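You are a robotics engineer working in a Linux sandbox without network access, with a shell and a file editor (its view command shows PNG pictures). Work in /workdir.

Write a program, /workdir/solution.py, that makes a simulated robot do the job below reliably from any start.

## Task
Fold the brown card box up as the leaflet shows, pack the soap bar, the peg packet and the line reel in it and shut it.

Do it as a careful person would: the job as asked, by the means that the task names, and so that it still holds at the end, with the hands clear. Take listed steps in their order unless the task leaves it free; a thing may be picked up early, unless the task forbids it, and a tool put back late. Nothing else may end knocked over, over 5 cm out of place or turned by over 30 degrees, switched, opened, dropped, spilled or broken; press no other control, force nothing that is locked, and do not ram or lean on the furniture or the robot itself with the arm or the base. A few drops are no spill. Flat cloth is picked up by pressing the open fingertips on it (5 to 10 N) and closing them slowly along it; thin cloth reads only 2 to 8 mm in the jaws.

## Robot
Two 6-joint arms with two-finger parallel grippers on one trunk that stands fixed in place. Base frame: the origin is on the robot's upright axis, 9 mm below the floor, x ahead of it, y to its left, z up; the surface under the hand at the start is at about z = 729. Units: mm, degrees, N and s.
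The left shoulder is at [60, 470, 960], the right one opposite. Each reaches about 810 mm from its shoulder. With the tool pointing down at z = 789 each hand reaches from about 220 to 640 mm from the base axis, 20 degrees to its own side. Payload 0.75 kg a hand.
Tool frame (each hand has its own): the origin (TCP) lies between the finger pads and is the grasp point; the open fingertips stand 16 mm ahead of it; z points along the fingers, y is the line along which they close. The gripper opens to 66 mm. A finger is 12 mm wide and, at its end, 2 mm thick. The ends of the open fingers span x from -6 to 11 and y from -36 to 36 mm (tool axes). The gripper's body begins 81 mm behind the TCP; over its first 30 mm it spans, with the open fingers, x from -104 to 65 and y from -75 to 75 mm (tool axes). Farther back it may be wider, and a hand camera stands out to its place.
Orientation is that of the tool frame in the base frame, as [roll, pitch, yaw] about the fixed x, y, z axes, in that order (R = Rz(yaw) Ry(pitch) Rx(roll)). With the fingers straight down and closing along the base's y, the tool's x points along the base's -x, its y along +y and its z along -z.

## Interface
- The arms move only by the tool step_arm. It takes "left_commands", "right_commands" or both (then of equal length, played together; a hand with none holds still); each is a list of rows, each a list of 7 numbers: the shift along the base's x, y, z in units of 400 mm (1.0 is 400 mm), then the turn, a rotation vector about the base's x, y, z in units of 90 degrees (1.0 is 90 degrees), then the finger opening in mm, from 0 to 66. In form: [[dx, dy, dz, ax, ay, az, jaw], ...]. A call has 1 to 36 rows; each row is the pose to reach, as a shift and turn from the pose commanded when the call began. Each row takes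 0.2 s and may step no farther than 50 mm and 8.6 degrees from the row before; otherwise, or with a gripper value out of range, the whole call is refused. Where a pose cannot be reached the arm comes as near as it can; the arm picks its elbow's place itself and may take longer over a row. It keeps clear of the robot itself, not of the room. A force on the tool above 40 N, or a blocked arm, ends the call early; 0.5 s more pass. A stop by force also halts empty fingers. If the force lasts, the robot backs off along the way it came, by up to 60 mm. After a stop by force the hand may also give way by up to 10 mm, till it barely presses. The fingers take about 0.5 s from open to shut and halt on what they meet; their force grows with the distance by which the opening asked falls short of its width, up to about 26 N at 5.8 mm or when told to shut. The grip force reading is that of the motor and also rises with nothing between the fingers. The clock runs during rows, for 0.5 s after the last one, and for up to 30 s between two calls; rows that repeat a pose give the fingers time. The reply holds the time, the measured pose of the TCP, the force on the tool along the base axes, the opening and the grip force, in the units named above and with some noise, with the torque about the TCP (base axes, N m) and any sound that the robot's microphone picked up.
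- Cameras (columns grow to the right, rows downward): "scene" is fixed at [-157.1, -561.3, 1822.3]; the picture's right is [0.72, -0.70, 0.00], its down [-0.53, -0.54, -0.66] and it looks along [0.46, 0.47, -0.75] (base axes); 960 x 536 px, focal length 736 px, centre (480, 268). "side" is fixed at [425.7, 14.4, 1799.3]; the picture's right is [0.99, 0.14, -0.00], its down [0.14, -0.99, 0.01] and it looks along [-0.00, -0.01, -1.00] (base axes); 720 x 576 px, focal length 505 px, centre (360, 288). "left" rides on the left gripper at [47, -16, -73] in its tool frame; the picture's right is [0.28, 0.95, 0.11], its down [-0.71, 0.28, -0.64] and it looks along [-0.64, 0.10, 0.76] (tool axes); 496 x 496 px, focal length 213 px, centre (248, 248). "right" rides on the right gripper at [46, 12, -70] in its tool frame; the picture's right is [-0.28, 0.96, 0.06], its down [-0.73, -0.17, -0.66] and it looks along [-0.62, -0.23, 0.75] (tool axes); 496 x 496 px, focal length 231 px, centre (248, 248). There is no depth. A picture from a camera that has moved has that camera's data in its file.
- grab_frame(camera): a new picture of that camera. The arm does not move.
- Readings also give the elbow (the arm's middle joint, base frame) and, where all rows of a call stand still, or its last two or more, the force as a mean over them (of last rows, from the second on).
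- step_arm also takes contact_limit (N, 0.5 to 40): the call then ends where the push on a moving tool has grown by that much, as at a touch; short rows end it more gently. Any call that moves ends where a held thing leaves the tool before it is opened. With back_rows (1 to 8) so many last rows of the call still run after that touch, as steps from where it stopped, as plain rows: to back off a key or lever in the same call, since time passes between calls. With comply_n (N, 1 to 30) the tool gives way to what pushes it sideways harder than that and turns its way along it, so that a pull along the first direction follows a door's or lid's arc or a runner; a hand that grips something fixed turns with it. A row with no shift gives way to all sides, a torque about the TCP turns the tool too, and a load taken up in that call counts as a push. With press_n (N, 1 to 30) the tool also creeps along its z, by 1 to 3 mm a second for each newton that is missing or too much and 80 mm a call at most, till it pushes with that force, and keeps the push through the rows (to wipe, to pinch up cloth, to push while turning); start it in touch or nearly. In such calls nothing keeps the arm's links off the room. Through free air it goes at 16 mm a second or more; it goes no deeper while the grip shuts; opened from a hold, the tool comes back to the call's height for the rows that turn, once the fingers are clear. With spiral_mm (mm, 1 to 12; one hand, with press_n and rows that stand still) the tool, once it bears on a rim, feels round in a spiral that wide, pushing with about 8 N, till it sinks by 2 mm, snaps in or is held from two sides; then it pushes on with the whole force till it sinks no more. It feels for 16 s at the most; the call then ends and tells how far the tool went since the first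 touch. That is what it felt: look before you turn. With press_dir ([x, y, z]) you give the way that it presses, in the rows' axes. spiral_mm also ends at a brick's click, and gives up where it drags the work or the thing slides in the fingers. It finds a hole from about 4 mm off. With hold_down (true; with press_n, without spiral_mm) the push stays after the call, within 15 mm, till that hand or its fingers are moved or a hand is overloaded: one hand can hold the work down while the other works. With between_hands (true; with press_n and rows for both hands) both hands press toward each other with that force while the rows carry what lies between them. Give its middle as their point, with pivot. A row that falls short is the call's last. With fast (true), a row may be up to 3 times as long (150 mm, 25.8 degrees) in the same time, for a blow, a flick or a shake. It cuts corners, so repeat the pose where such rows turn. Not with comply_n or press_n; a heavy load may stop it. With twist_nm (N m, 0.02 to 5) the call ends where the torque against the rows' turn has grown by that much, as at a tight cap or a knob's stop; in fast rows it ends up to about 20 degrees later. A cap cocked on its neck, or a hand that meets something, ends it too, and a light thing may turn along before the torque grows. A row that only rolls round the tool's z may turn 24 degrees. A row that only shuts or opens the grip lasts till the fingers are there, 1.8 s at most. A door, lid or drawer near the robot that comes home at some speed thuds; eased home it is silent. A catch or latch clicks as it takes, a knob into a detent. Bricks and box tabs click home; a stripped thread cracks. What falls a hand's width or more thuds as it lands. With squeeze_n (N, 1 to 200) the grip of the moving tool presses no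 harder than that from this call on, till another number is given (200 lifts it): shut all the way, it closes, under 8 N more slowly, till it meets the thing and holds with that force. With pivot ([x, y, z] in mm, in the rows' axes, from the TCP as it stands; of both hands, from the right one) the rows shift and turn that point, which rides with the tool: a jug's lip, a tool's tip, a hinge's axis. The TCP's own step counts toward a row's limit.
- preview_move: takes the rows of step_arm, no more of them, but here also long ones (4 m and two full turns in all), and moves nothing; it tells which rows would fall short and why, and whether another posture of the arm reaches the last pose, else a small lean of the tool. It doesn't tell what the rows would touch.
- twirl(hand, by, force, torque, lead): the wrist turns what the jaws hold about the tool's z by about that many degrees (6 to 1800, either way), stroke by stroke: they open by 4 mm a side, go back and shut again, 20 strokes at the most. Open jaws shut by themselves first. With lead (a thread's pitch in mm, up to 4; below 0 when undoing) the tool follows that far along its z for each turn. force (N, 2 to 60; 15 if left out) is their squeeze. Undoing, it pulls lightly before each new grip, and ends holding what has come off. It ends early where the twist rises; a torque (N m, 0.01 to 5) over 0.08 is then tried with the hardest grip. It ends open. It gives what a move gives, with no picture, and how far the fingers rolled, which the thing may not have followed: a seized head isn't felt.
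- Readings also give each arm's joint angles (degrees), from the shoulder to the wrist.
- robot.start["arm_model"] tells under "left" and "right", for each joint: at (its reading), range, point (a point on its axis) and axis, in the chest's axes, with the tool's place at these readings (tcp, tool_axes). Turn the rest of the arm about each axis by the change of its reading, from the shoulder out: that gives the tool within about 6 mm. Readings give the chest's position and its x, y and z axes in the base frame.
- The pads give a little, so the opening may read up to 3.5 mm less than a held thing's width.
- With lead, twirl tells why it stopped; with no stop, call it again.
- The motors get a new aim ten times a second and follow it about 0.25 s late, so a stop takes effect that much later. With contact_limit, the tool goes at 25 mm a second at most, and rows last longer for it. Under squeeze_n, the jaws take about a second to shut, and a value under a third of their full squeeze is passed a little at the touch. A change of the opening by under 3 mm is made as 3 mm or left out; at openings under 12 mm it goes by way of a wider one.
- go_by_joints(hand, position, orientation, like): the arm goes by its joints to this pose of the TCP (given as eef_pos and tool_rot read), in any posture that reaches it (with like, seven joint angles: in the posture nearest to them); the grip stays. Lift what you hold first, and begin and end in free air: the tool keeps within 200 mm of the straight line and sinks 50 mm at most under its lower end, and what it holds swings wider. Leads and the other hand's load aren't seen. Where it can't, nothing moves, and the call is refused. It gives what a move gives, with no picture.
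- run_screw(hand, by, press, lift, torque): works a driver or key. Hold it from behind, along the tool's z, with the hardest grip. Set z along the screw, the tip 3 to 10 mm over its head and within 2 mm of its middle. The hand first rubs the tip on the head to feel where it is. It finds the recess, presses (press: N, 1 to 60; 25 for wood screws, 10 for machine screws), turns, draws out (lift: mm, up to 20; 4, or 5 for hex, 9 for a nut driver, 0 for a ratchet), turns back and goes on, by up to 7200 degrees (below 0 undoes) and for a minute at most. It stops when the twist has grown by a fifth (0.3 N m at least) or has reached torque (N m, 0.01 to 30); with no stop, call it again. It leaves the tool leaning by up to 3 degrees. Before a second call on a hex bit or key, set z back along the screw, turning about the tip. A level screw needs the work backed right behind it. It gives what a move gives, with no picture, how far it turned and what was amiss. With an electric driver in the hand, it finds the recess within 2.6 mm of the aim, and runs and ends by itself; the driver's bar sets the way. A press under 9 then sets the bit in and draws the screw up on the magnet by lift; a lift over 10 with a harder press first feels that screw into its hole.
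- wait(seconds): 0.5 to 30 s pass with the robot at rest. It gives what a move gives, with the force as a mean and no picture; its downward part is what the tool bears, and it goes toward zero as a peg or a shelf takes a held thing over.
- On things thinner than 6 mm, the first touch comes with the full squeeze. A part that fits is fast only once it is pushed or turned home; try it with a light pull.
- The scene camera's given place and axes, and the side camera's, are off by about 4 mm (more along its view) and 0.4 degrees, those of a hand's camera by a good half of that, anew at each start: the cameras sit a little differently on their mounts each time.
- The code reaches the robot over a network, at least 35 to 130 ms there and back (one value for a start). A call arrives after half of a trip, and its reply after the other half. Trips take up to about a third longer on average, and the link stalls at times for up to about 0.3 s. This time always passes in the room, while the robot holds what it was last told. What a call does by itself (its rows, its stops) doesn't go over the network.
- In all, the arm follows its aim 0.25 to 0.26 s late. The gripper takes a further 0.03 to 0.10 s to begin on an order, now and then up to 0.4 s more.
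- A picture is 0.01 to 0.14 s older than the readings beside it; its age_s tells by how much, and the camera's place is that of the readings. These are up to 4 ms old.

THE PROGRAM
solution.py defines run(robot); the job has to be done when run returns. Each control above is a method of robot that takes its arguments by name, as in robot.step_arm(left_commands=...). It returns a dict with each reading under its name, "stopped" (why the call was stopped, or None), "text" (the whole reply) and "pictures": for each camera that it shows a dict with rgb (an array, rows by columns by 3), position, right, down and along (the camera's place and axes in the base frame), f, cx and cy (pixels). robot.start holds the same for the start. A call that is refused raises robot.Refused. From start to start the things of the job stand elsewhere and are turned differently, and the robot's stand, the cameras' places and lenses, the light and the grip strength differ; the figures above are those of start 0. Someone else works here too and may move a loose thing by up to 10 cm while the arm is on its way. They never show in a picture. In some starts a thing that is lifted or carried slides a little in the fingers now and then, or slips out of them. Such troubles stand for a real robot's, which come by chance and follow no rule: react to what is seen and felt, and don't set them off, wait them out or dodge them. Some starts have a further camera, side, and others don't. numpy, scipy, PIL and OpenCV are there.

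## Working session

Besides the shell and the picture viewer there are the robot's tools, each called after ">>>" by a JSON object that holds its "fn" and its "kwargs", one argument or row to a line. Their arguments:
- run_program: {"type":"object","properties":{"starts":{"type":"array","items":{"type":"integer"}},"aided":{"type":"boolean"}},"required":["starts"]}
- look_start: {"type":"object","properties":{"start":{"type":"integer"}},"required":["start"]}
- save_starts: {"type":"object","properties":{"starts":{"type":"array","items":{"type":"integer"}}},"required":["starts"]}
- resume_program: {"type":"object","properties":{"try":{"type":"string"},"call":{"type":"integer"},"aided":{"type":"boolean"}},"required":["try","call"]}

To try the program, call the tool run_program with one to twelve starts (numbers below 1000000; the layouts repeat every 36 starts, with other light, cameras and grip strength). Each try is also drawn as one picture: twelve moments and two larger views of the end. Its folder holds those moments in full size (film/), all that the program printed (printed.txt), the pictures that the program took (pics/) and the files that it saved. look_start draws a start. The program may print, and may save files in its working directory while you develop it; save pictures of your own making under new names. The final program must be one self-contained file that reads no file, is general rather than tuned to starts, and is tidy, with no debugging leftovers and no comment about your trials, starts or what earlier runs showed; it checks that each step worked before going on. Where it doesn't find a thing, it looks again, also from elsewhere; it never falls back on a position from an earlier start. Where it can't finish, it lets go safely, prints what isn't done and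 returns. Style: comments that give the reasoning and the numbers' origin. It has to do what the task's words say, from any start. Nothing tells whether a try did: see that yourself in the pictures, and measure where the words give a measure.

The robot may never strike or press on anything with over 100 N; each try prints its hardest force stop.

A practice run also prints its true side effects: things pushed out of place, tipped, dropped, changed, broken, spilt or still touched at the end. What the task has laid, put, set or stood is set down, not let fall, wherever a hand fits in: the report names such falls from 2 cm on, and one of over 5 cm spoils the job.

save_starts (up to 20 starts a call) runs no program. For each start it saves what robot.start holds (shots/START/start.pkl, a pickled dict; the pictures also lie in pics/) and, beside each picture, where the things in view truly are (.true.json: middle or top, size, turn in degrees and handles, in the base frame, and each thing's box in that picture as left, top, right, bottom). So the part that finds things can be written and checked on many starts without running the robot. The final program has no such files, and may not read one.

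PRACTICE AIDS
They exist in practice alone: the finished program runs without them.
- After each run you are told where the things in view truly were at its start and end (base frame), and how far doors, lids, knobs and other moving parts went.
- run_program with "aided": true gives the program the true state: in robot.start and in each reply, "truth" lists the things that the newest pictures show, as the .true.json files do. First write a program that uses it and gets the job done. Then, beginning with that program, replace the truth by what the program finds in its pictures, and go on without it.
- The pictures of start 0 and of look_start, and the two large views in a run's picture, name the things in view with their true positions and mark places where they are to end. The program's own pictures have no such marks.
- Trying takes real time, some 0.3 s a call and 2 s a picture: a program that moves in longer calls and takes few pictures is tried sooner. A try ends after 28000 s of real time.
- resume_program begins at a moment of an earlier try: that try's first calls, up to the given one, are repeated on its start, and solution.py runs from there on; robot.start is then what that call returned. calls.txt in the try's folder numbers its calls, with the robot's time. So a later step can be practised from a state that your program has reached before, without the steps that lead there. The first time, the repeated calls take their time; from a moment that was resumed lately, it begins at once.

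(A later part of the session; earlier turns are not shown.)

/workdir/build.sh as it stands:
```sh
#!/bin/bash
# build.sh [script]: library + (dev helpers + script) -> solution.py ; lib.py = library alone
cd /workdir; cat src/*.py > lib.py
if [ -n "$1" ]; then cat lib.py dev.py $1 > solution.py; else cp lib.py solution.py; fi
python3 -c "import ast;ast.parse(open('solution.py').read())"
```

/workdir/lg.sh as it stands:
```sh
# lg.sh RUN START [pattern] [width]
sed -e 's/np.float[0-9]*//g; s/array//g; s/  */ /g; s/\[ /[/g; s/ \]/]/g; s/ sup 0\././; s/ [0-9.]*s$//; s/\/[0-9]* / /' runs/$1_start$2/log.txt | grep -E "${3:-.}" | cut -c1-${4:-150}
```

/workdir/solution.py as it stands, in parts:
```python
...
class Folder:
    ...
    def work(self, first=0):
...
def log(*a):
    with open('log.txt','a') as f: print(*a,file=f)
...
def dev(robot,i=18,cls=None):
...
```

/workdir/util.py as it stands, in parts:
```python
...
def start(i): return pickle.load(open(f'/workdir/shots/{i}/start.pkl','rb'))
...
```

>>> {"fn": "resume_program", "kwargs": {
  "try": "125_start36",
  "call": 1014,
  "aided": true
}}

```text
start 36: the program ran to its end; ended at 1960 s after 47 calls; force stops 0; side effects: none; picture: runs/127_start36/film.png
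truly, at the start (base frame, mm): brown card box middle [376.0, 127.0, 730.0], turned -3.0 degrees; soap bar middle [622.0, -166.0, 744.0], turned -173.0 degrees; brown card box inside top [376.0, 129.0, 732.0], turned -3.0 degrees; peg packet middle [516.0, -214.0, 744.0], turned -70.0 degrees; line reel middle [418.0, -233.0, 745.0], turned 117.0 degrees; brown card box inner wall middle [367.0, -45.0, 730.0], turned to -0.0 degrees (shut 90.0, open 0.0); small white tray middle [526.0, -216.0, 735.0], turned 102.0 degrees; brown card box wall top middle [369.0, -17.0, 730.0], turned to -0.0 degrees (shut 90.0, open 0.0); brown card box left side middle [254.0, 133.0, 730.0], turned to 0.0 degrees (shut 90.0, open 0.0); brown card box front wall middle [370.0, 12.0, 730.0], turned to -0.0 degrees (shut 90.0, open 0.0); brown card box back wall middle [381.0, 242.0, 730.0], turned to -0.0 degrees (shut 90.0, open 0.0); brown card box left front ear middle [248.0, 18.0, 730.0], turned to -0.0 degrees (shut 90.0, open 0.0); brown card box left back ear middle [259.0, 247.0, 730.0], turned to 0.0 degrees (shut 90.0, open 0.0); brown card box right front ear middle [492.0, 6.0, 730.0], turned to -0.0 degrees (shut 90.0, open 0.0); brown card box right side middle [498.0, 121.0, 730.0], turned to 0.0 degrees (shut 90.0, open 0.0); brown card box right back ear middle [503.0, 235.0, 730.0], turned to 0.0 degrees (shut 90.0, open 0.0)
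truly, at the end (base frame, mm): brown card box middle [365.0, 88.0, 730.0], turned 5.0 degrees; soap bar middle [335.0, 64.0, 744.0], turned -176.0 degrees; brown card box inside top [365.0, 89.0, 732.0], turned 5.0 degrees; peg packet middle [360.0, 135.0, 743.0], turned 5.0 degrees; line reel middle [415.0, 72.0, 744.0], turned 101.0 degrees; blue t-shirt middle [455.0, 727.0, 759.0], its own corners (two of the hem, then the upper outer ends) [[471.0, 649.0, 731.0], [453.0, 719.0, 730.0], [545.0, 789.0, 730.0], [392.0, 669.0, 730.0]], the middle of its top edge [466.0, 812.0, 734.0], 20% lying open; brown card box back wall middle [358.0, 178.0, 756.0], turned to 87.6 degrees (shut 90.0, open 0.0); small white tray middle [526.0, -216.0, 735.0], turned 102.0 degrees; brown card box lid middle [365.0, 95.0, 781.0], turned to 93.0 degrees (shut 90.0, open 0.0); brown card box left lid wing middle [276.0, 84.0, 761.0], turned to 98.0 degrees (shut 90.0, open 0.0); brown card box right lid wing middle [454.0, 99.0, 761.0], turned to 98.5 degrees (shut 90.0, open 0.0); brown card box left side middle [269.0, 80.0, 756.0], turned to 89.4 degrees (shut 90.0, open 0.0); brown card box right side middle [462.0, 96.0, 756.0], turned to 89.4 degrees (shut 90.0, open 0.0); card box leaflet middle [702.0, 252.0, 862.0], turned -83.0 degrees
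truly, parts that move: brown card box inner wall turns from 90 (shut) to 0 (open) degrees: -0 at the start, -0 to 88.8 on the way, 88.8 at the end; brown card box wall top turns from 90 (shut) to 0 (open) degrees: -0 at the start, -0 to 90.5 on the way, 90.5 at the end; brown card box left side turns from 90 (shut) to 0 (open) degrees: 0 at the start, 0 to 89.4 on the way, 89.4 at the end; brown card box front wall turns from 90 (shut) to 0 (open) degrees: -0 at the start, -0 to 89.5 on the way, 89.4 at the end; brown card box back wall turns from 90 (shut) to 0 (open) degrees: -0 at the start, -0 to 89.3 on the way, 87.6 at the end; brown card box left front ear turns from 90 (shut) to 0 (open) degrees: -0 at the start, -0 to -0 on the way, -0 at the end; brown card box left back ear turns from 90 (shut) to 0 (open) degrees: 0 at the start, 0 to 89.4 on the way, 89.4 at the end; brown card box right front ear turns from 90 (shut) to 0 (open) degrees: -0 at the start, -0 to -0 on the way, -0 at the end
The box is folded, packed and shut.
```

```bash
cd /workdir && sh lg.sh 127 36 . 150 | head -32
```

```text
resumed 1896.4_331.4_474.3_959.5_329.4_-462.6_963.4 [1896.4 331.1 474.6 959.6 329.5 -462.5 963.1]
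 # beside [360. 90.] 5 1
 # crease front 0.4 (0, -1)
 # crease back 0.4 (0, 1)
1022 up [0.2 -1.8 0.5] back=70 lid=57 flap=54 w-=98 L [-185.6 65.] [0. 0. 0.] R [4.7 29.5] [0. 0. 0.]
1024 over [0.3 -1.9 0.3] back=77 lid=57 flap=55 w-=98 L [-172.3 64.9] [0.8 -1.6 0.3] R [4.7 29.4] [0. 0. 0.]
1026 over [0.2 -1.8 0.4] back=87 lid=57 flap=55 w-=98 L [-159.2 65.5] [0.9 -2.1 0.8] R [4.7 29.4] [0. 0. 0.]
1028 over [0.5 -1.7 0.4] back=87 lid=57 flap=55 w-=98 L [-159. 66.5] [0.6 -2.5 0.9] R [4.7 29.3] [0. 0. 0.]
1030 over [0.4 -1.7 0.4] back=89 lid=61 flap=55 w-=98 L [-153.1 61.1] [0.9 -2.6 -0.1] R [4.7 29.3] [0. 0. 0.]
1033 horn [1.2 -3.9 0.4] back=87 lid=62 flap=55 w-=98 L [-152.2 61.7] [0.3 -1.8 -0.8] R [10.7 62.2] [-0.1 0.6 -0.2]
1035 horn [1.5 -3.9 0.4] back=86 lid=66 flap=68 w-=98 L [-152.8 60.] [-0.1 -1.9 -1.8] R [4.6 55.2] [-1.1 3.2 1.9]
1037 horn [1.5 -3.9 0.4] back=85 lid=69 flap=95 w-=98 L [-152.6 58.3] [-0.3 -2.2 -2.4] R [-10.1 61.9] [-1.5 3.1 1.7]
1039 horn [1.5 -4. 0.4] back=85 lid=70 flap=102 w-=98 L [-152.7 57.6] [-0.6 -2.2 -2.5] R [-14.4 58.2] [-2.1 3.5 2.4]
1041 horn [1.5 -4. 0.4] back=87 lid=73 flap=109 w-=98 L [-150.5 55.3] [-0.7 -1.9 -3.5] R [-17.7 54.8] [-2.2 2. 4.]
1043 horn [1.6 -4.1 0.4] back=86 lid=80 flap=113 w-=98 L [-149.7 49.9] [-1. -1.2 -3.7] R [-16.5 57.5] [-1.7 1.2 3.9]
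1045 horn [1.4 -3.9 0.4] back=87 lid=86 flap=102 w-=98 L [-149.4 44.8] [-1.4 -0.3 -3.] R [-9.2 57.5] [-1.2 1.5 3.5]
1047 out [1.5 -2.8 0.4] back=87 lid=88 flap=90 w-=98 L [-149.8 42.9] [-1.4 -0.3 -3.] R [90.4 129.3] [0. 0. 0.]
1052 pressed [1.4 -2.8 0.4] back=88 lid=93 flap=87 w-=98 L [-150.2 37.9] [-0.2 -0.8 -1.6] R [90.5 129.2] [0. 0. 0.]
1055 free [1.4 -2.8 0.4] back=88 lid=93 flap=87 w-=98 L [-272.2 240.2] [0. 0. 0.] R [464.8 216.9] [0. 0. 0.]
 # lid -1.0 0.98175955
```

```bash
cd /workdir
cat > x/j4.py <<'E'
def main(robot):
    robot.start['pictures'].pop('side',None)
    J=dev(robot); J.cheat=False
    log('fixed',J.eyes.fixed)
    J.work()
E
./build.sh x/j4.py; cp solution.py x/sol_128.py; rm -rf runs/0[0-8]*_start*/pics runs/0[0-8]*_start*/film; df -h . | tail -1
```

```text
/dev/vda        252G   14G   68G  17% /
```

>>> {"fn": "run_program", "kwargs": {
  "starts": [46,85,123,160,198,236,274,311,348,385,422,460],
  "aided": true
}}

```text
start 46: the program ran to its end; ended at 1905 s after 987 calls; force stops 0; side effects: none; picture: runs/128_start46/film.png
truly, at the start (base frame, mm): brown card box middle [291.0, 177.0, 725.0], turned 9.0 degrees; soap bar middle [315.0, -147.0, 739.0], turned 167.0 degrees; brown card box inside top [291.0, 178.0, 726.0], turned 9.0 degrees; peg packet middle [402.0, -138.0, 739.0], turned 116.0 degrees; line reel middle [480.0, -122.0, 739.0], turned 62.0 degrees; small white tray middle [397.0, -127.0, 730.0], turned -74.0 degrees; brown card box inner wall middle [317.0, 7.0, 725.0], turned to -0.0 degrees (shut 90.0, open 0.0); brown card box wall top middle [313.0, 35.0, 725.0], turned to -0.0 degrees (shut 90.0, open 0.0); brown card box front wall middle [309.0, 63.0, 725.0], turned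 to -0.0 degrees (shut 90.0, open 0.0); brown card box right side middle [411.0, 196.0, 725.0], turned to 0.0 degrees (shut 90.0, open 0.0); brown card box right front ear middle [429.0, 82.0, 725.0], turned to -0.0 degrees (shut 90.0, open 0.0); brown card box left front ear middle [188.0, 44.0, 725.0], turned to -0.0 degrees (shut 90.0, open 0.0); brown card box back wall middle [273.0, 290.0, 725.0], turned to -0.0 degrees (shut 90.0, open 0.0); brown card box left side middle [170.0, 158.0, 725.0], turned to 0.0 degrees (shut 90.0, open 0.0); brown card box right back ear middle [394.0, 309.0, 725.0], turned to 0.0 degrees (shut 90.0, open 0.0); brown card box left back ear middle [153.0, 271.0, 725.0], turned to 0.0 degrees (shut 90.0, open 0.0)
truly, at the end (base frame, mm): brown card box middle [378.0, 88.0, 725.0], turned 6.0 degrees; soap bar middle [349.0, 65.0, 738.0], turned -170.0 degrees; brown card box inside top [378.0, 89.0, 726.0], turned 6.0 degrees; peg packet middle [374.0, 138.0, 738.0], turned -171.0 degrees; line reel middle [432.0, 84.0, 738.0], turned 95.0 degrees; brown card box back wall middle [369.0, 177.0, 751.0], turned to 87.6 degrees (shut 90.0, open 0.0); brown card box right back ear middle [437.0, 180.0, 750.0], turned to 89.5 degrees (shut 90.0, open 0.0); blue t-shirt middle [345.0, 819.0, 756.0], its own corners (two of the hem, then the upper outer ends) [[368.0, 743.0, 725.0], [343.0, 812.0, 725.0], [430.0, 890.0, 725.0], [283.0, 748.0, 725.0]], the middle of its top edge [348.0, 906.0, 728.0], 20% lying open; card box leaflet middle [685.0, 312.0, 856.0], turned -81.0 degrees; brown card box lid middle [378.0, 95.0, 776.0], turned to 92.5 degrees (shut 90.0, open 0.0); small white tray middle [397.0, -127.0, 730.0], turned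 -74.0 degrees; brown card box left lid wing middle [289.0, 82.0, 756.0], turned to 97.3 degrees (shut 90.0, open 0.0); brown card box right lid wing middle [467.0, 101.0, 756.0], turned to 98.3 degrees (shut 90.0, open 0.0); brown card box left side middle [282.0, 78.0, 751.0], turned to 89.6 degrees (shut 90.0, open 0.0); brown card box right side middle [474.0, 98.0, 751.0], turned to 90.1 degrees (shut 90.0, open 0.0)
truly, parts that move: brown card box inner wall turns from 90 (shut) to 0 (open) degrees: -0 at the start, -1.2 to 107.9 on the way, 88.5 at the end; brown card box wall top turns from 90 (shut) to 0 (open) degrees: -0 at the start, -0 to 138.1 on the way, 90.7 at the end; brown card box front wall turns from 90 (shut) to 0 (open) degrees: -0 at the start, -0.1 to 90.6 on the way, 89.4 at the end; brown card box right side turns from 90 (shut) to 0 (open) degrees: 0 at the start, 0 to 146.1 on the way, 90.1 at the end; brown card box right front ear turns from 90 (shut) to 0 (open) degrees: -0 at the start, -23.1 to 138.8 on the way, 89.6 at the end; brown card box left front ear turns from 90 (shut) to 0 (open) degrees: -0 at the start, -28.3 to 145.6 on the way, 89.6 at the end; brown card box back wall turns from 90 (shut) to 0 (open) degrees: -0 at the start, -1.4 to 90.5 on the way, 87.6 at the end; brown card box left side turns from 90 (shut) to 0 (open) degrees: 0 at the start, 0 to 148.3 on the way, 89.6 at the end
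The box is folded, packed and shut.

start 85: the program ran to its end; ended at 1900 s after 1007 calls; force stops 0; side effects: none; picture: runs/128_start85/film.png
truly, at the start (base frame, mm): brown card box middle [458.0, 194.0, 713.0], turned -12.0 degrees; soap bar middle [521.0, -264.0, 726.0], turned 7.0 degrees; brown card box inside top [458.0, 195.0, 714.0], turned -12.0 degrees; peg packet middle [444.0, -188.0, 726.0], turned 59.0 degrees; line reel middle [362.0, -182.0, 727.0], turned 71.0 degrees; small white tray middle [448.0, -206.0, 718.0], turned 62.0 degrees; brown card box left front ear middle [315.0, 107.0, 713.0], turned to -0.0 degrees (shut 90.0, open 0.0); brown card box left side middle [338.0, 219.0, 713.0], turned to 0.0 degrees (shut 90.0, open 0.0); brown card box front wall middle [434.0, 81.0, 713.0], turned to -0.0 degrees (shut 90.0, open 0.0); brown card box wall top middle [428.0, 53.0, 713.0], turned to -0.0 degrees (shut 90.0, open 0.0); brown card box inner wall middle [422.0, 25.0, 713.0], turned to -0.0 degrees (shut 90.0, open 0.0); brown card box left back ear middle [362.0, 331.0, 713.0], turned to 0.0 degrees (shut 90.0, open 0.0); brown card box right front ear middle [553.0, 56.0, 713.0], turned to -0.0 degrees (shut 90.0, open 0.0); brown card box back wall middle [482.0, 306.0, 713.0], turned to -0.0 degrees (shut 90.0, open 0.0); brown card box right side middle [577.0, 168.0, 713.0], turned to 0.0 degrees (shut 90.0, open 0.0); brown card box right back ear middle [601.0, 280.0, 713.0], turned to 0.0 degrees (shut 90.0, open 0.0)
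truly, at the end (base frame, mm): brown card box middle [383.0, 86.0, 713.0], turned 1.0 degrees; soap bar middle [350.0, 67.0, 725.0], turned 1.0 degrees; brown card box inside top [383.0, 88.0, 714.0], turned 1.0 degrees; peg packet middle [382.0, 132.0, 725.0], turned 2.0 degrees; line reel middle [431.0, 65.0, 726.0], turned 89.0 degrees; brown card box back wall middle [382.0, 176.0, 738.0], turned to 87.6 degrees (shut 90.0, open 0.0); brown card box left back ear middle [314.0, 171.0, 738.0], turned to 89.5 degrees (shut 90.0, open 0.0); small white tray middle [448.0, -206.0, 718.0], turned 62.0 degrees; brown card box right back ear middle [450.0, 173.0, 738.0], turned to 89.5 degrees (shut 90.0, open 0.0); brown card box lid middle [383.0, 93.0, 763.0], turned to 92.8 degrees (shut 90.0, open 0.0); brown card box left lid wing middle [293.0, 89.0, 743.0], turned to 95.6 degrees (shut 90.0, open 0.0); brown card box left side middle [287.0, 85.0, 738.0], turned to 90.1 degrees (shut 90.0, open 0.0)
truly, parts that move: brown card box left front ear turns from 90 (shut) to 0 (open) degrees: -0 at the start, -31.2 to 145.7 on the way, 89.6 at the end; brown card box left side turns from 90 (shut) to 0 (open) degrees: 0 at the start, 0 to 149 on the way, 90.1 at the end; brown card box front wall turns from 90 (shut) to 0 (open) degrees: -0 at the start, -0.2 to 90.6 on the way, 89.5 at the end; brown card box wall top turns from 90 (shut) to 0 (open) degrees: -0 at the start, -0 to 135.6 on the way, 94.9 at the end; brown card box inner wall turns from 90 (shut) to 0 (open) degrees: -0 at the start, -0.3 to 108 on the way, 84.3 at the end; brown card box left back ear turns from 90 (shut) to 0 (open) degrees: 0 at the start, -31.7 to 146.5 on the way, 89.5 at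 the end; brown card box right front ear turns from 90 (shut) to 0 (open) degrees: -0 at the start, -24.9 to 133.5 on the way, 89.6 at the end; brown card box back wall turns from 90 (shut) to 0 (open) degrees: -0 at the start, -1 to 90.5 on the way, 87.6 at the end
The box is folded, packed and shut.

start 123: the program ran to its end; ended at 2008 s after 1041 calls; force stops 2, the hardest at 53 N; side effects: none; picture: runs/128_start123/film.png
truly, at the start (base frame, mm): brown card box middle [424.0, 99.0, 716.0], turned -9.0 degrees; soap bar middle [376.0, -239.0, 731.0], turned 74.0 degrees; brown card box inside top [424.0, 101.0, 718.0], turned -9.0 degrees; peg packet middle [447.0, -229.0, 729.0], turned -95.0 degrees; line reel middle [520.0, -199.0, 731.0], turned -35.0 degrees; small white tray middle [450.0, -228.0, 721.0], turned -74.0 degrees; brown card box left side middle [304.0, 119.0, 716.0], turned to 0.0 degrees (shut 90.0, open 0.0); brown card box left front ear middle [285.0, 5.0, 716.0], turned to -0.0 degrees (shut 90.0, open 0.0); brown card box front wall middle [406.0, -14.0, 716.0], turned to -0.0 degrees (shut 90.0, open 0.0); brown card box wall top middle [401.0, -43.0, 716.0], turned to -0.0 degrees (shut 90.0, open 0.0); brown card box inner wall middle [396.0, -71.0, 716.0], turned to -0.0 degrees (shut 90.0, open 0.0); brown card box left back ear middle [322.0, 231.0, 716.0], turned to 0.0 degrees (shut 90.0, open 0.0); brown card box back wall middle [443.0, 212.0, 716.0], turned to -0.0 degrees (shut 90.0, open 0.0); brown card box right side middle [545.0, 79.0, 716.0], turned to 0.0 degrees (shut 90.0, open 0.0); brown card box right front ear middle [526.0, -34.0, 716.0], turned to -0.0 degrees (shut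 90.0, open 0.0); brown card box right back ear middle [563.0, 192.0, 716.0], turned to 0.0 degrees (shut 90.0, open 0.0)
truly, at the end (base frame, mm): brown card box middle [380.0, 91.0, 716.0], turned 6.0 degrees; soap bar middle [351.0, 67.0, 730.0], turned 6.0 degrees; brown card box inside top [379.0, 93.0, 718.0], turned 6.0 degrees; peg packet middle [378.0, 137.0, 728.0], turned -174.0 degrees; line reel middle [429.0, 78.0, 730.0], turned -48.0 degrees; small white tray middle [450.0, -228.0, 721.0], turned -74.0 degrees; brown card box back wall middle [371.0, 181.0, 742.0], turned to 87.6 degrees (shut 90.0, open 0.0); brown card box left back ear middle [303.0, 170.0, 742.0], turned to 89.4 degrees (shut 90.0, open 0.0); brown card box right back ear middle [439.0, 183.0, 742.0], turned to 89.4 degrees (shut 90.0, open 0.0); brown card box lid middle [379.0, 98.0, 767.0], turned to 92.6 degrees (shut 90.0, open 0.0); blue t-shirt middle [567.0, 757.0, 747.0], its own corners (two of the hem, then the upper outer ends) [[570.0, 678.0, 716.0], [563.0, 750.0, 716.0], [667.0, 803.0, 716.0], [489.0, 704.0, 716.0]], the middle of its top edge [592.0, 840.0, 720.0], 20% lying open; brown card box left lid wing middle [291.0, 86.0, 747.0], turned to 98.6 degrees (shut 90.0, open 0.0); brown card box right lid wing middle [468.0, 103.0, 747.0], turned to 98.4 degrees (shut 90.0, open 0.0); brown card box left side middle [283.0, 81.0, 742.0], turned to 89.4 degrees (shut 90.0, open 0.0)
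truly, parts that move: brown card box left side turns from 90 (shut) to 0 (open) degrees: 0 at the start, 0 to 148.8 on the way, 89.4 at the end; brown card box left front ear turns from 90 (shut) to 0 (open) degrees: -0 at the start, -30.2 to 143.1 on the way, 89.6 at the end; brown card box front wall turns from 90 (shut) to 0 (open) degrees: -0 at the start, -2.8 to 90.5 on the way, 89.4 at the end; brown card box wall top turns from 90 (shut) to 0 (open) degrees: -0 at the start, -0.1 to 114 on the way, 89.1 at the end; brown card box inner wall turns from 90 (shut) to 0 (open) degrees: -0 at the start, -0.3 to 108.4 on the way, 90.1 at the end; brown card box left back ear turns from 90 (shut) to 0 (open) degrees: 0 at the start, -30.7 to 144.1 on the way, 89.4 at the end; brown card box back wall turns from 90 (shut) to 0 (open) degrees: -0 at the start, -0.6 to 90.5 on the way, 87.6 at the end; brown card box right side turns from 90 (shut) to 0 (open) degrees: 0 at the start, 0 to 146.7 on the way, 89.5 at the end
The box is folded, packed and shut.

start 160: the program ran to its end; ended at 1894 s after 972 calls; force stops 8, the hardest at 56 N; side effects: none; picture: runs/128_start160/film.png
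truly, at the start (base frame, mm): brown card box middle [395.0, 200.0, 726.0], turned 8.0 degrees; soap bar middle [548.0, -91.0, 740.0], turned 42.0 degrees; brown card box inside top [394.0, 201.0, 728.0], turned 8.0 degrees; peg packet middle [429.0, -101.0, 739.0], turned -73.0 degrees; line reel middle [351.0, -133.0, 740.0], turned 76.0 degrees; brown card box left side middle [274.0, 182.0, 726.0], turned to 0.0 degrees (shut 90.0, open 0.0); brown card box front wall middle [411.0, 86.0, 726.0], turned to -0.0 degrees (shut 90.0, open 0.0); brown card box back wall middle [378.0, 313.0, 726.0], turned to -0.0 degrees (shut 90.0, open 0.0); brown card box wall top middle [415.0, 58.0, 726.0], turned to -0.0 degrees (shut 90.0, open 0.0); brown card box left front ear middle [290.0, 68.0, 726.0], turned to -0.0 degrees (shut 90.0, open 0.0); brown card box left back ear middle [258.0, 295.0, 726.0], turned to 0.0 degrees (shut 90.0, open 0.0); brown card box right side middle [516.0, 217.0, 726.0], turned to 0.0 degrees (shut 90.0, open 0.0); brown card box inner wall middle [419.0, 30.0, 726.0], turned to -0.0 degrees (shut 90.0, open 0.0); brown card box right front ear middle [532.0, 103.0, 726.0], turned to -0.0 degrees (shut 90.0, open 0.0); brown card box right back ear middle [499.0, 330.0, 726.0], turned to 0.0 degrees (shut 90.0, open 0.0); small white tray middle [451.0, -111.0, 731.0], turned 97.0 degrees
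truly, at the end (base frame, mm): brown card box middle [342.0, 94.0, 726.0], turned 7.0 degrees; soap bar middle [314.0, 65.0, 739.0], turned 6.0 degrees; brown card box inside top [341.0, 96.0, 728.0], turned 7.0 degrees; peg packet middle [335.0, 135.0, 738.0], turned 7.0 degrees; line reel middle [393.0, 76.0, 739.0], turned 97.0 degrees; brown card box back wall middle [331.0, 184.0, 752.0], turned to 87.6 degrees (shut 90.0, open 0.0); brown card box right back ear middle [399.0, 187.0, 752.0], turned to 89.5 degrees (shut 90.0, open 0.0); brown card box left back ear middle [264.0, 172.0, 752.0], turned to 89.5 degrees (shut 90.0, open 0.0); brown card box lid middle [341.0, 101.0, 776.0], turned to 93.4 degrees (shut 90.0, open 0.0); brown card box right lid wing middle [430.0, 108.0, 756.0], turned to 97.8 degrees (shut 90.0, open 0.0); small white tray middle [451.0, -111.0, 731.0], turned 97.0 degrees; brown card box right side middle [438.0, 105.0, 752.0], turned to 89.6 degrees (shut 90.0, open 0.0); brown card box left lid wing middle [253.0, 88.0, 756.0], turned to 99.4 degrees (shut 90.0, open 0.0)
truly, parts that move: brown card box left side turns from 90 (shut) to 0 (open) degrees: 0 at the start, 0 to 152.6 on the way, 89.8 at the end; brown card box front wall turns from 90 (shut) to 0 (open) degrees: -0 at the start, -0.1 to 90.5 on the way, 89.4 at the end; brown card box back wall turns from 90 (shut) to 0 (open) degrees: -0 at the start, -0.9 to 90.5 on the way, 87.6 at the end; brown card box wall top turns from 90 (shut) to 0 (open) degrees: -0 at the start, -0 to 135.1 on the way, 91.1 at the end; brown card box left front ear turns from 90 (shut) to 0 (open) degrees: -0 at the start, -50.9 to 144.5 on the way, 89.6 at the end; brown card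 box left back ear turns from 90 (shut) to 0 (open) degrees: 0 at the start, -50.9 to 145.3 on the way, 89.5 at the end; brown card box right side turns from 90 (shut) to 0 (open) degrees: 0 at the start, -0.2 to 149.4 on the way, 89.6 at the end; brown card box inner wall turns from 90 (shut) to 0 (open) degrees: -0 at the start, -0.4 to 109.3 on the way, 88.2 at the end
The box is folded, packed and shut.

start 198: the program ran to its end; ended at 1974 s after 965 calls; force stops 1, the hardest at 40 N; side effects: none; picture: runs/128_start198/film.png
truly, at the start (base frame, mm): brown card box middle [392.0, 46.0, 720.0], turned -4.0 degrees; soap bar middle [319.0, -212.0, 734.0], turned 91.0 degrees; brown card box inside top [392.0, 48.0, 721.0], turned -4.0 degrees; peg packet middle [422.0, -238.0, 734.0], turned -42.0 degrees; line reel middle [489.0, -291.0, 734.0], turned 123.0 degrees; small white tray middle [406.0, -248.0, 725.0], turned -103.0 degrees; brown card box left side middle [270.0, 54.0, 720.0], turned to 0.0 degrees (shut 90.0, open 0.0); brown card box front wall middle [384.0, -69.0, 720.0], turned to -0.0 degrees (shut 90.0, open 0.0); brown card box left front ear middle [263.0, -61.0, 720.0], turned to -0.0 degrees (shut 90.0, open 0.0); brown card box wall top middle [382.0, -97.0, 720.0], turned to -0.0 degrees (shut 90.0, open 0.0); brown card box back wall middle [399.0, 161.0, 720.0], turned to -0.0 degrees (shut 90.0, open 0.0); brown card box inner wall middle [381.0, -126.0, 720.0], turned to -0.0 degrees (shut 90.0, open 0.0); brown card box left back ear middle [278.0, 168.0, 720.0], turned to 0.0 degrees (shut 90.0, open 0.0); brown card box right side middle [514.0, 38.0, 720.0], turned to 0.0 degrees (shut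 90.0, open 0.0); brown card box right front ear middle [506.0, -77.0, 720.0], turned to -0.0 degrees (shut 90.0, open 0.0); brown card box right back ear middle [521.0, 152.0, 720.0], turned to 0.0 degrees (shut 90.0, open 0.0)
truly, at the end (base frame, mm): brown card box middle [360.0, 88.0, 720.0], turned 5.0 degrees; soap bar middle [329.0, 64.0, 733.0], turned -176.0 degrees; brown card box inside top [360.0, 89.0, 721.0], turned 5.0 degrees; peg packet middle [356.0, 134.0, 733.0], turned 4.0 degrees; line reel middle [409.0, 71.0, 733.0], turned 114.0 degrees; small white tray middle [406.0, -248.0, 725.0], turned -103.0 degrees; brown card box back wall middle [353.0, 178.0, 745.0], turned to 87.5 degrees (shut 90.0, open 0.0); brown card box left back ear middle [286.0, 168.0, 745.0], turned to 89.5 degrees (shut 90.0, open 0.0); brown card box lid middle [360.0, 95.0, 772.0], turned to 91.6 degrees (shut 90.0, open 0.0); brown card box right lid wing middle [449.0, 98.0, 752.0], turned to 97.6 degrees (shut 90.0, open 0.0); brown card box left lid wing middle [270.0, 84.0, 752.0], turned to 95.4 degrees (shut 90.0, open 0.0); blue t-shirt middle [696.0, 627.0, 750.0], its own corners (two of the hem, then the upper outer ends) [[690.0, 548.0, 720.0], [692.0, 621.0, 720.0], [801.0, 662.0, 719.0], [613.0, 584.0, 719.0]], the middle of its top edge [730.0, 707.0, 723.0], 20% lying open
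truly, parts that move: brown card box left side turns from 90 (shut) to 0 (open) degrees: 0 at the start, 0 to 148.3 on the way, 90.3 at the end; brown card box front wall turns from 90 (shut) to 0 (open) degrees: -0 at the start, -0.3 to 90.7 on the way, 89.4 at the end; brown card box left front ear turns from 90 (shut) to 0 (open) degrees: -0 at the start, -29 to 156.2 on the way, 89.6 at the end; brown card box wall top turns from 90 (shut) to 0 (open) degrees: -0 at the start, -0 to 138 on the way, 90.9 at the end; brown card box back wall turns from 90 (shut) to 0 (open) degrees: -0 at the start, -1.2 to 90.5 on the way, 87.5 at the end; brown card box inner wall turns from 90 (shut) to 0 (open) degrees: -0 at the start, -1.3 to 108.1 on the way, 88.3 at the end; brown card box left back ear turns from 90 (shut) to 0 (open) degrees: 0 at the start, -29.2 to 146.1 on the way, 89.5 at the end; brown card box right side turns from 90 (shut) to 0 (open) degrees: 0 at the start, 0 to 149.5 on the way, 89.3 at the end
The box is folded, packed and shut.

start 236: the program ran to its end; ended at 1831 s after 964 calls; force stops 3, the hardest at 51 N; side effects: none; picture: runs/128_start236/film.png
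truly, at the start (base frame, mm): brown card box middle [327.0, 81.0, 718.0], turned 3.0 degrees; soap bar middle [419.0, -189.0, 732.0], turned -159.0 degrees; brown card box inside top [326.0, 82.0, 720.0], turned 3.0 degrees; peg packet middle [423.0, -266.0, 732.0], turned -2.0 degrees; line reel middle [456.0, -345.0, 732.0], turned 11.0 degrees; small white tray middle [429.0, -272.0, 723.0], turned -170.0 degrees; brown card box front wall middle [333.0, -34.0, 718.0], turned to -0.0 degrees (shut 90.0, open 0.0); brown card box right side middle [449.0, 87.0, 718.0], turned to 0.0 degrees (shut 90.0, open 0.0); brown card box wall top middle [334.0, -63.0, 718.0], turned to -0.0 degrees (shut 90.0, open 0.0); brown card box back wall middle [320.0, 195.0, 718.0], turned to -0.0 degrees (shut 90.0, open 0.0); brown card box right front ear middle [455.0, -27.0, 718.0], turned to -0.0 degrees (shut 90.0, open 0.0); brown card box left side middle [205.0, 74.0, 718.0], turned to 0.0 degrees (shut 90.0, open 0.0); brown card box inner wall middle [336.0, -91.0, 718.0], turned to -0.0 degrees (shut 90.0, open 0.0); brown card box left front ear middle [211.0, -41.0, 718.0], turned to -0.0 degrees (shut 90.0, open 0.0); brown card box right back ear middle [442.0, 201.0, 718.0], turned to 0.0 degrees (shut 90.0, open 0.0); brown card box left back ear middle [199.0, 188.0, 718.0], turned to 0.0 degrees (shut 90.0, open 0.0)
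truly, at the end (base frame, mm): brown card box middle [343.0, 89.0, 718.0], turned 5.0 degrees; soap bar middle [314.0, 67.0, 731.0], turned -175.0 degrees; brown card box inside top [343.0, 91.0, 720.0], turned 5.0 degrees; peg packet middle [338.0, 137.0, 731.0], turned 4.0 degrees; line reel middle [393.0, 71.0, 731.0], turned 11.0 degrees; small white tray middle [429.0, -272.0, 723.0], turned -170.0 degrees; brown card box back wall middle [335.0, 178.0, 744.0], turned to 89.9 degrees (shut 90.0, open 0.0); brown card box left back ear middle [267.0, 169.0, 744.0], turned to 89.6 degrees (shut 90.0, open 0.0); brown card box lid middle [342.0, 94.0, 767.0], turned to 91.3 degrees (shut 90.0, open 0.0); brown card box right lid wing middle [432.0, 99.0, 748.0], turned to 96.6 degrees (shut 90.0, open 0.0); brown card box right side middle [439.0, 98.0, 744.0], turned to 89.3 degrees (shut 90.0, open 0.0)
truly, parts that move: brown card box front wall turns from 90 (shut) to 0 (open) degrees: -0 at the start, -1.9 to 90.6 on the way, 89.4 at the end; brown card box right side turns from 90 (shut) to 0 (open) degrees: 0 at the start, -0.1 to 147 on the way, 89.3 at the end; brown card box wall top turns from 90 (shut) to 0 (open) degrees: -0 at the start, -0 to 128 on the way, 91.2 at the end; brown card box back wall turns from 90 (shut) to 0 (open) degrees: -0 at the start, -0.8 to 90.5 on the way, 89.9 at the end; brown card box right front ear turns from 90 (shut) to 0 (open) degrees: -0 at the start, -25.8 to 145.7 on the way, 89.6 at the end; brown card box left side turns from 90 (shut) to 0 (open) degrees: 0 at the start, 0 to 149.3 on the way, 89.4 at the end; brown card box inner wall turns from 90 (shut) to 0 (open) degrees: -0 at the start, -0.5 to 108.6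 on the way, 88 at the end; brown card box left front ear turns from 90 (shut) to 0 (open) degrees: -0 at the start, -38 to 150.5 on the way, 89.6 at the end
The box is folded, packed and shut.

start 274: the program ran to its end; ended at 1863 s after 981 calls; force stops 1, the hardest at 40 N; side effects: none; picture: runs/128_start274/film.png
truly, at the start (base frame, mm): brown card box middle [450.0, 240.0, 726.0], turned -12.0 degrees; soap bar middle [258.0, -55.0, 738.0], turned -91.0 degrees; brown card box inside top [450.0, 242.0, 727.0], turned -12.0 degrees; peg packet middle [331.0, -106.0, 740.0], turned -70.0 degrees; line reel middle [403.0, -176.0, 740.0], turned -155.0 degrees; brown card box left back ear middle [354.0, 378.0, 726.0], turned to 0.0 degrees (shut 90.0, open 0.0); brown card box left side middle [330.0, 266.0, 726.0], turned to 0.0 degrees (shut 90.0, open 0.0); brown card box back wall middle [474.0, 353.0, 726.0], turned to -0.0 degrees (shut 90.0, open 0.0); small white tray middle [333.0, -107.0, 730.0], turned -125.0 degrees; brown card box left lid wing middle [388.0, 486.0, 726.0], turned to 0.0 degrees (shut 90.0, open 0.0); brown card box lid middle [496.0, 460.0, 726.0], turned to 0.0 degrees (shut 90.0, open 0.0); brown card box left front ear middle [306.0, 153.0, 726.0], turned to -0.0 degrees (shut 90.0, open 0.0); brown card box front wall middle [426.0, 128.0, 726.0], turned to -0.0 degrees (shut 90.0, open 0.0); brown card box right back ear middle [593.0, 327.0, 726.0], turned to 0.0 degrees (shut 90.0, open 0.0); brown card box right side middle [569.0, 215.0, 726.0], turned to 0.0 degrees (shut 90.0, open 0.0); brown card box inner wall middle [414.0, 72.0, 726.0], turned to -0.0 degrees (shut 90.0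, open 0.0)
truly, at the end (base frame, mm): brown card box middle [341.0, 133.0, 726.0], turned 5.0 degrees; soap bar middle [310.0, 109.0, 738.0], turned -174.0 degrees; brown card box inside top [341.0, 135.0, 727.0], turned 5.0 degrees; peg packet middle [333.0, 183.0, 739.0], turned -176.0 degrees; line reel middle [389.0, 121.0, 739.0], turned -77.0 degrees; brown card box back wall middle [334.0, 223.0, 751.0], turned to 87.5 degrees (shut 90.0, open 0.0); brown card box right back ear middle [402.0, 224.0, 751.0], turned to 89.4 degrees (shut 90.0, open 0.0); brown card box left back ear middle [266.0, 213.0, 751.0], turned to 89.4 degrees (shut 90.0, open 0.0); brown card box lid middle [340.0, 140.0, 777.0], turned to 91.9 degrees (shut 90.0, open 0.0); brown card box right lid wing middle [429.0, 144.0, 758.0], turned to 98.2 degrees (shut 90.0, open 0.0); brown card box right side middle [437.0, 141.0, 751.0], turned to 89.3 degrees (shut 90.0, open 0.0); brown card box left lid wing middle [250.0, 129.0, 758.0], turned to 93.6 degrees (shut 90.0, open 0.0); brown card box left side middle [244.0, 125.0, 751.0], turned to 89.3 degrees (shut 90.0, open 0.0); small white tray middle [333.0, -107.0, 730.0], turned -125.0 degrees
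truly, parts that move: brown card box left back ear turns from 90 (shut) to 0 (open) degrees: 0 at the start, -38.8 to 142 on the way, 89.4 at the end; brown card box left side turns from 90 (shut) to 0 (open) degrees: 0 at the start, 0 to 149.4 on the way, 89.3 at the end; brown card box back wall turns from 90 (shut) to 0 (open) degrees: -0 at the start, -0.8 to 90.5 on the way, 87.5 at the end; brown card box left lid wing turns from 90 (shut) to 0 (open) degrees: 0 at the start, 0 to 157.4 on the way, 93.6 at the end; brown card box lid turns from 90 (shut) to 0 (open) degrees: 0 at the start, -1.6 to 91.9 on the way, 91.9 at the end; brown card box left front ear turns from 90 (shut) to 0 (open) degrees: -0 at the start, -38.8 to 145.4 on the way, 89.6 at the end; brown card box front wall turns from 90 (shut) to 0 (open) degrees: -0 at the start, -0.5 to 91.2 on the way, 89.4 at the end; brown card box right back ear turns from 90 (shut) to 0 (open) degrees: 0 at the start, -29.9 to 142.8 on the way, 89.4 at the end
The box is folded, packed and shut.

start 311: the program ran to its end; ended at 1956 s after 1006 calls; force stops 0; side effects: none; picture: runs/128_start311/film.png
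truly, at the start (base frame, mm): brown card box middle [426.0, 134.0, 715.0], turned -9.0 degrees; soap bar middle [284.0, -236.0, 729.0], turned -96.0 degrees; brown card box inside top [426.0, 136.0, 717.0], turned -9.0 degrees; peg packet middle [383.0, -242.0, 729.0], turned 41.0 degrees; line reel middle [461.0, -289.0, 729.0], turned -35.0 degrees; brown card box left side middle [305.0, 153.0, 715.0], turned to 0.0 degrees (shut 90.0, open 0.0); brown card box left front ear middle [287.0, 39.0, 715.0], turned to -0.0 degrees (shut 90.0, open 0.0); brown card box front wall middle [408.0, 21.0, 715.0], turned to -0.0 degrees (shut 90.0, open 0.0); brown card box wall top middle [403.0, -8.0, 715.0], turned to -0.0 degrees (shut 90.0, open 0.0); brown card box inner wall middle [399.0, -36.0, 715.0], turned to -0.0 degrees (shut 90.0, open 0.0); brown card box left back ear middle [323.0, 266.0, 715.0], turned to 0.0 degrees (shut 90.0, open 0.0); brown card box back wall middle [444.0, 247.0, 715.0], turned to -0.0 degrees (shut 90.0, open 0.0); small white tray middle [371.0, -249.0, 721.0], turned -102.0 degrees; brown card box right side middle [546.0, 115.0, 715.0], turned to 0.0 degrees (shut 90.0, open 0.0); brown card box right front ear middle [528.0, 1.0, 715.0], turned to -0.0 degrees (shut 90.0, open 0.0); brown card box right back ear middle [564.0, 228.0, 715.0], turned to 0.0 degrees (shut 90.0, open 0.0)
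truly, at the end (base frame, mm): brown card box middle [361.0, 94.0, 715.0], turned 7.0 degrees; soap bar middle [329.0, 68.0, 728.0], turned 7.0 degrees; brown card box inside top [361.0, 96.0, 717.0], turned 7.0 degrees; peg packet middle [354.0, 140.0, 728.0], turned 8.0 degrees; line reel middle [409.0, 78.0, 727.0], turned -41.0 degrees; small white tray middle [371.0, -249.0, 721.0], turned -102.0 degrees; brown card box back wall middle [350.0, 183.0, 741.0], turned to 88.1 degrees (shut 90.0, open 0.0); brown card box right back ear middle [418.0, 187.0, 741.0], turned to 89.5 degrees (shut 90.0, open 0.0); brown card box left back ear middle [283.0, 171.0, 741.0], turned to 89.5 degrees (shut 90.0, open 0.0); brown card box lid middle [360.0, 100.0, 766.0], turned to 92.2 degrees (shut 90.0, open 0.0); blue t-shirt middle [650.0, 661.0, 745.0], its own corners (two of the hem, then the upper outer ends) [[639.0, 582.0, 715.0], [645.0, 655.0, 715.0], [756.0, 691.0, 715.0], [564.0, 622.0, 715.0]], the middle of its top edge [688.0, 739.0, 719.0], 20% lying open; brown card box right lid wing middle [449.0, 108.0, 746.0], turned to 97.8 degrees (shut 90.0, open 0.0); brown card box left lid wing middle [272.0, 87.0, 746.0], turned to 97.3 degrees (shut 90.0, open 0.0); brown card box right side middle [457.0, 105.0, 741.0], turned to 89.8 degrees (shut 90.0, open 0.0)
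truly, parts that move: brown card box left side turns from 90 (shut) to 0 (open) degrees: 0 at the start, 0 to 149.7 on the way, 89.7 at the end; brown card box left front ear turns from 90 (shut) to 0 (open) degrees: -0 at the start, -33.9 to 144.1 on the way, 89.6 at the end; brown card box front wall turns from 90 (shut) to 0 (open) degrees: -0 at the start, -0.8 to 90.6 on the way, 89.4 at the end; brown card box wall top turns from 90 (shut) to 0 (open) degrees: -0 at the start, -0 to 139.3 on the way, 90.9 at the end; brown card box inner wall turns from 90 (shut) to 0 (open) degrees: -0 at the start, -0.3 to 106.7 on the way, 88.3 at the end; brown card box left back ear turns from 90 (shut) to 0 (open) degrees: 0 at the start, -34.3 to 144.8 on the way, 89.5 at the end; brown card box back wall turns from 90 (shut) to 0 (open) degrees: -0 at the start, -1.2 to 90.5 on the way, 88.1 at the end; brown card box right side turns from 90 (shut) to 0 (open) degrees: 0 at the start, 0 to 148.1 on the way, 89.8 at the end
The box is folded, packed and shut.

start 348: the program ran to its end; ended at 1849 s after 931 calls; force stops 1, the hardest at 42 N; side effects: none; picture: runs/128_start348/film.png
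truly, at the start (base frame, mm): brown card box middle [438.0, 88.0, 729.0], turned -1.0 degrees; soap bar middle [424.0, -202.0, 742.0], turned 88.0 degrees; brown card box inside top [438.0, 89.0, 731.0], turned -1.0 degrees; peg packet middle [503.0, -203.0, 742.0], turned -70.0 degrees; line reel middle [620.0, -193.0, 743.0], turned -120.0 degrees; brown card box left side middle [315.0, 90.0, 729.0], turned to 0.0 degrees (shut 90.0, open 0.0); brown card box left back ear middle [318.0, 205.0, 729.0], turned to 0.0 degrees (shut 90.0, open 0.0); brown card box left front ear middle [313.0, -25.0, 729.0], turned to -0.0 degrees (shut 90.0, open 0.0); brown card box inner wall middle [434.0, -84.0, 729.0], turned to -0.0 degrees (shut 90.0, open 0.0); brown card box back wall middle [440.0, 202.0, 729.0], turned to -0.0 degrees (shut 90.0, open 0.0); brown card box front wall middle [435.0, -27.0, 729.0], turned to -0.0 degrees (shut 90.0, open 0.0); brown card box wall top middle [434.0, -56.0, 729.0], turned to -0.0 degrees (shut 90.0, open 0.0); small white tray middle [518.0, -191.0, 734.0], turned -89.0 degrees; brown card box right side middle [560.0, 85.0, 729.0], turned to 0.0 degrees (shut 90.0, open 0.0); brown card box left lid wing middle [331.0, 318.0, 729.0], turned to 0.0 degrees (shut 90.0, open 0.0); brown card box right back ear middle [562.0, 199.0, 729.0], turned to 0.0 degrees (shut 90.0, open 0.0)
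truly, at the end (base frame, mm): brown card box middle [366.0, 88.0, 729.0], turned 1.0 degrees; soap bar middle [333.0, 68.0, 742.0], turned 1.0 degrees; brown card box inside top [366.0, 90.0, 731.0], turned 1.0 degrees; peg packet middle [361.0, 137.0, 741.0], turned -178.0 degrees; line reel middle [415.0, 69.0, 742.0], turned -134.0 degrees; brown card box back wall middle [364.0, 177.0, 755.0], turned to 89.1 degrees (shut 90.0, open 0.0); brown card box left back ear middle [296.0, 173.0, 755.0], turned to 89.5 degrees (shut 90.0, open 0.0); brown card box right back ear middle [433.0, 175.0, 755.0], turned to 89.5 degrees (shut 90.0, open 0.0); small white tray middle [518.0, -192.0, 734.0], turned -89.0 degrees; brown card box lid middle [366.0, 94.0, 780.0], turned to 91.1 degrees (shut 90.0, open 0.0); brown card box left lid wing middle [275.0, 89.0, 760.0], turned to 93.9 degrees (shut 90.0, open 0.0); brown card box left side middle [269.0, 86.0, 755.0], turned to 89.2 degrees (shut 90.0, open 0.0); brown card box right lid wing middle [455.0, 92.0, 760.0], turned to 97.4 degrees (shut 90.0, open 0.0); brown card box right side middle [463.0, 89.0, 755.0], turned to 89.2 degrees (shut 90.0, open 0.0)
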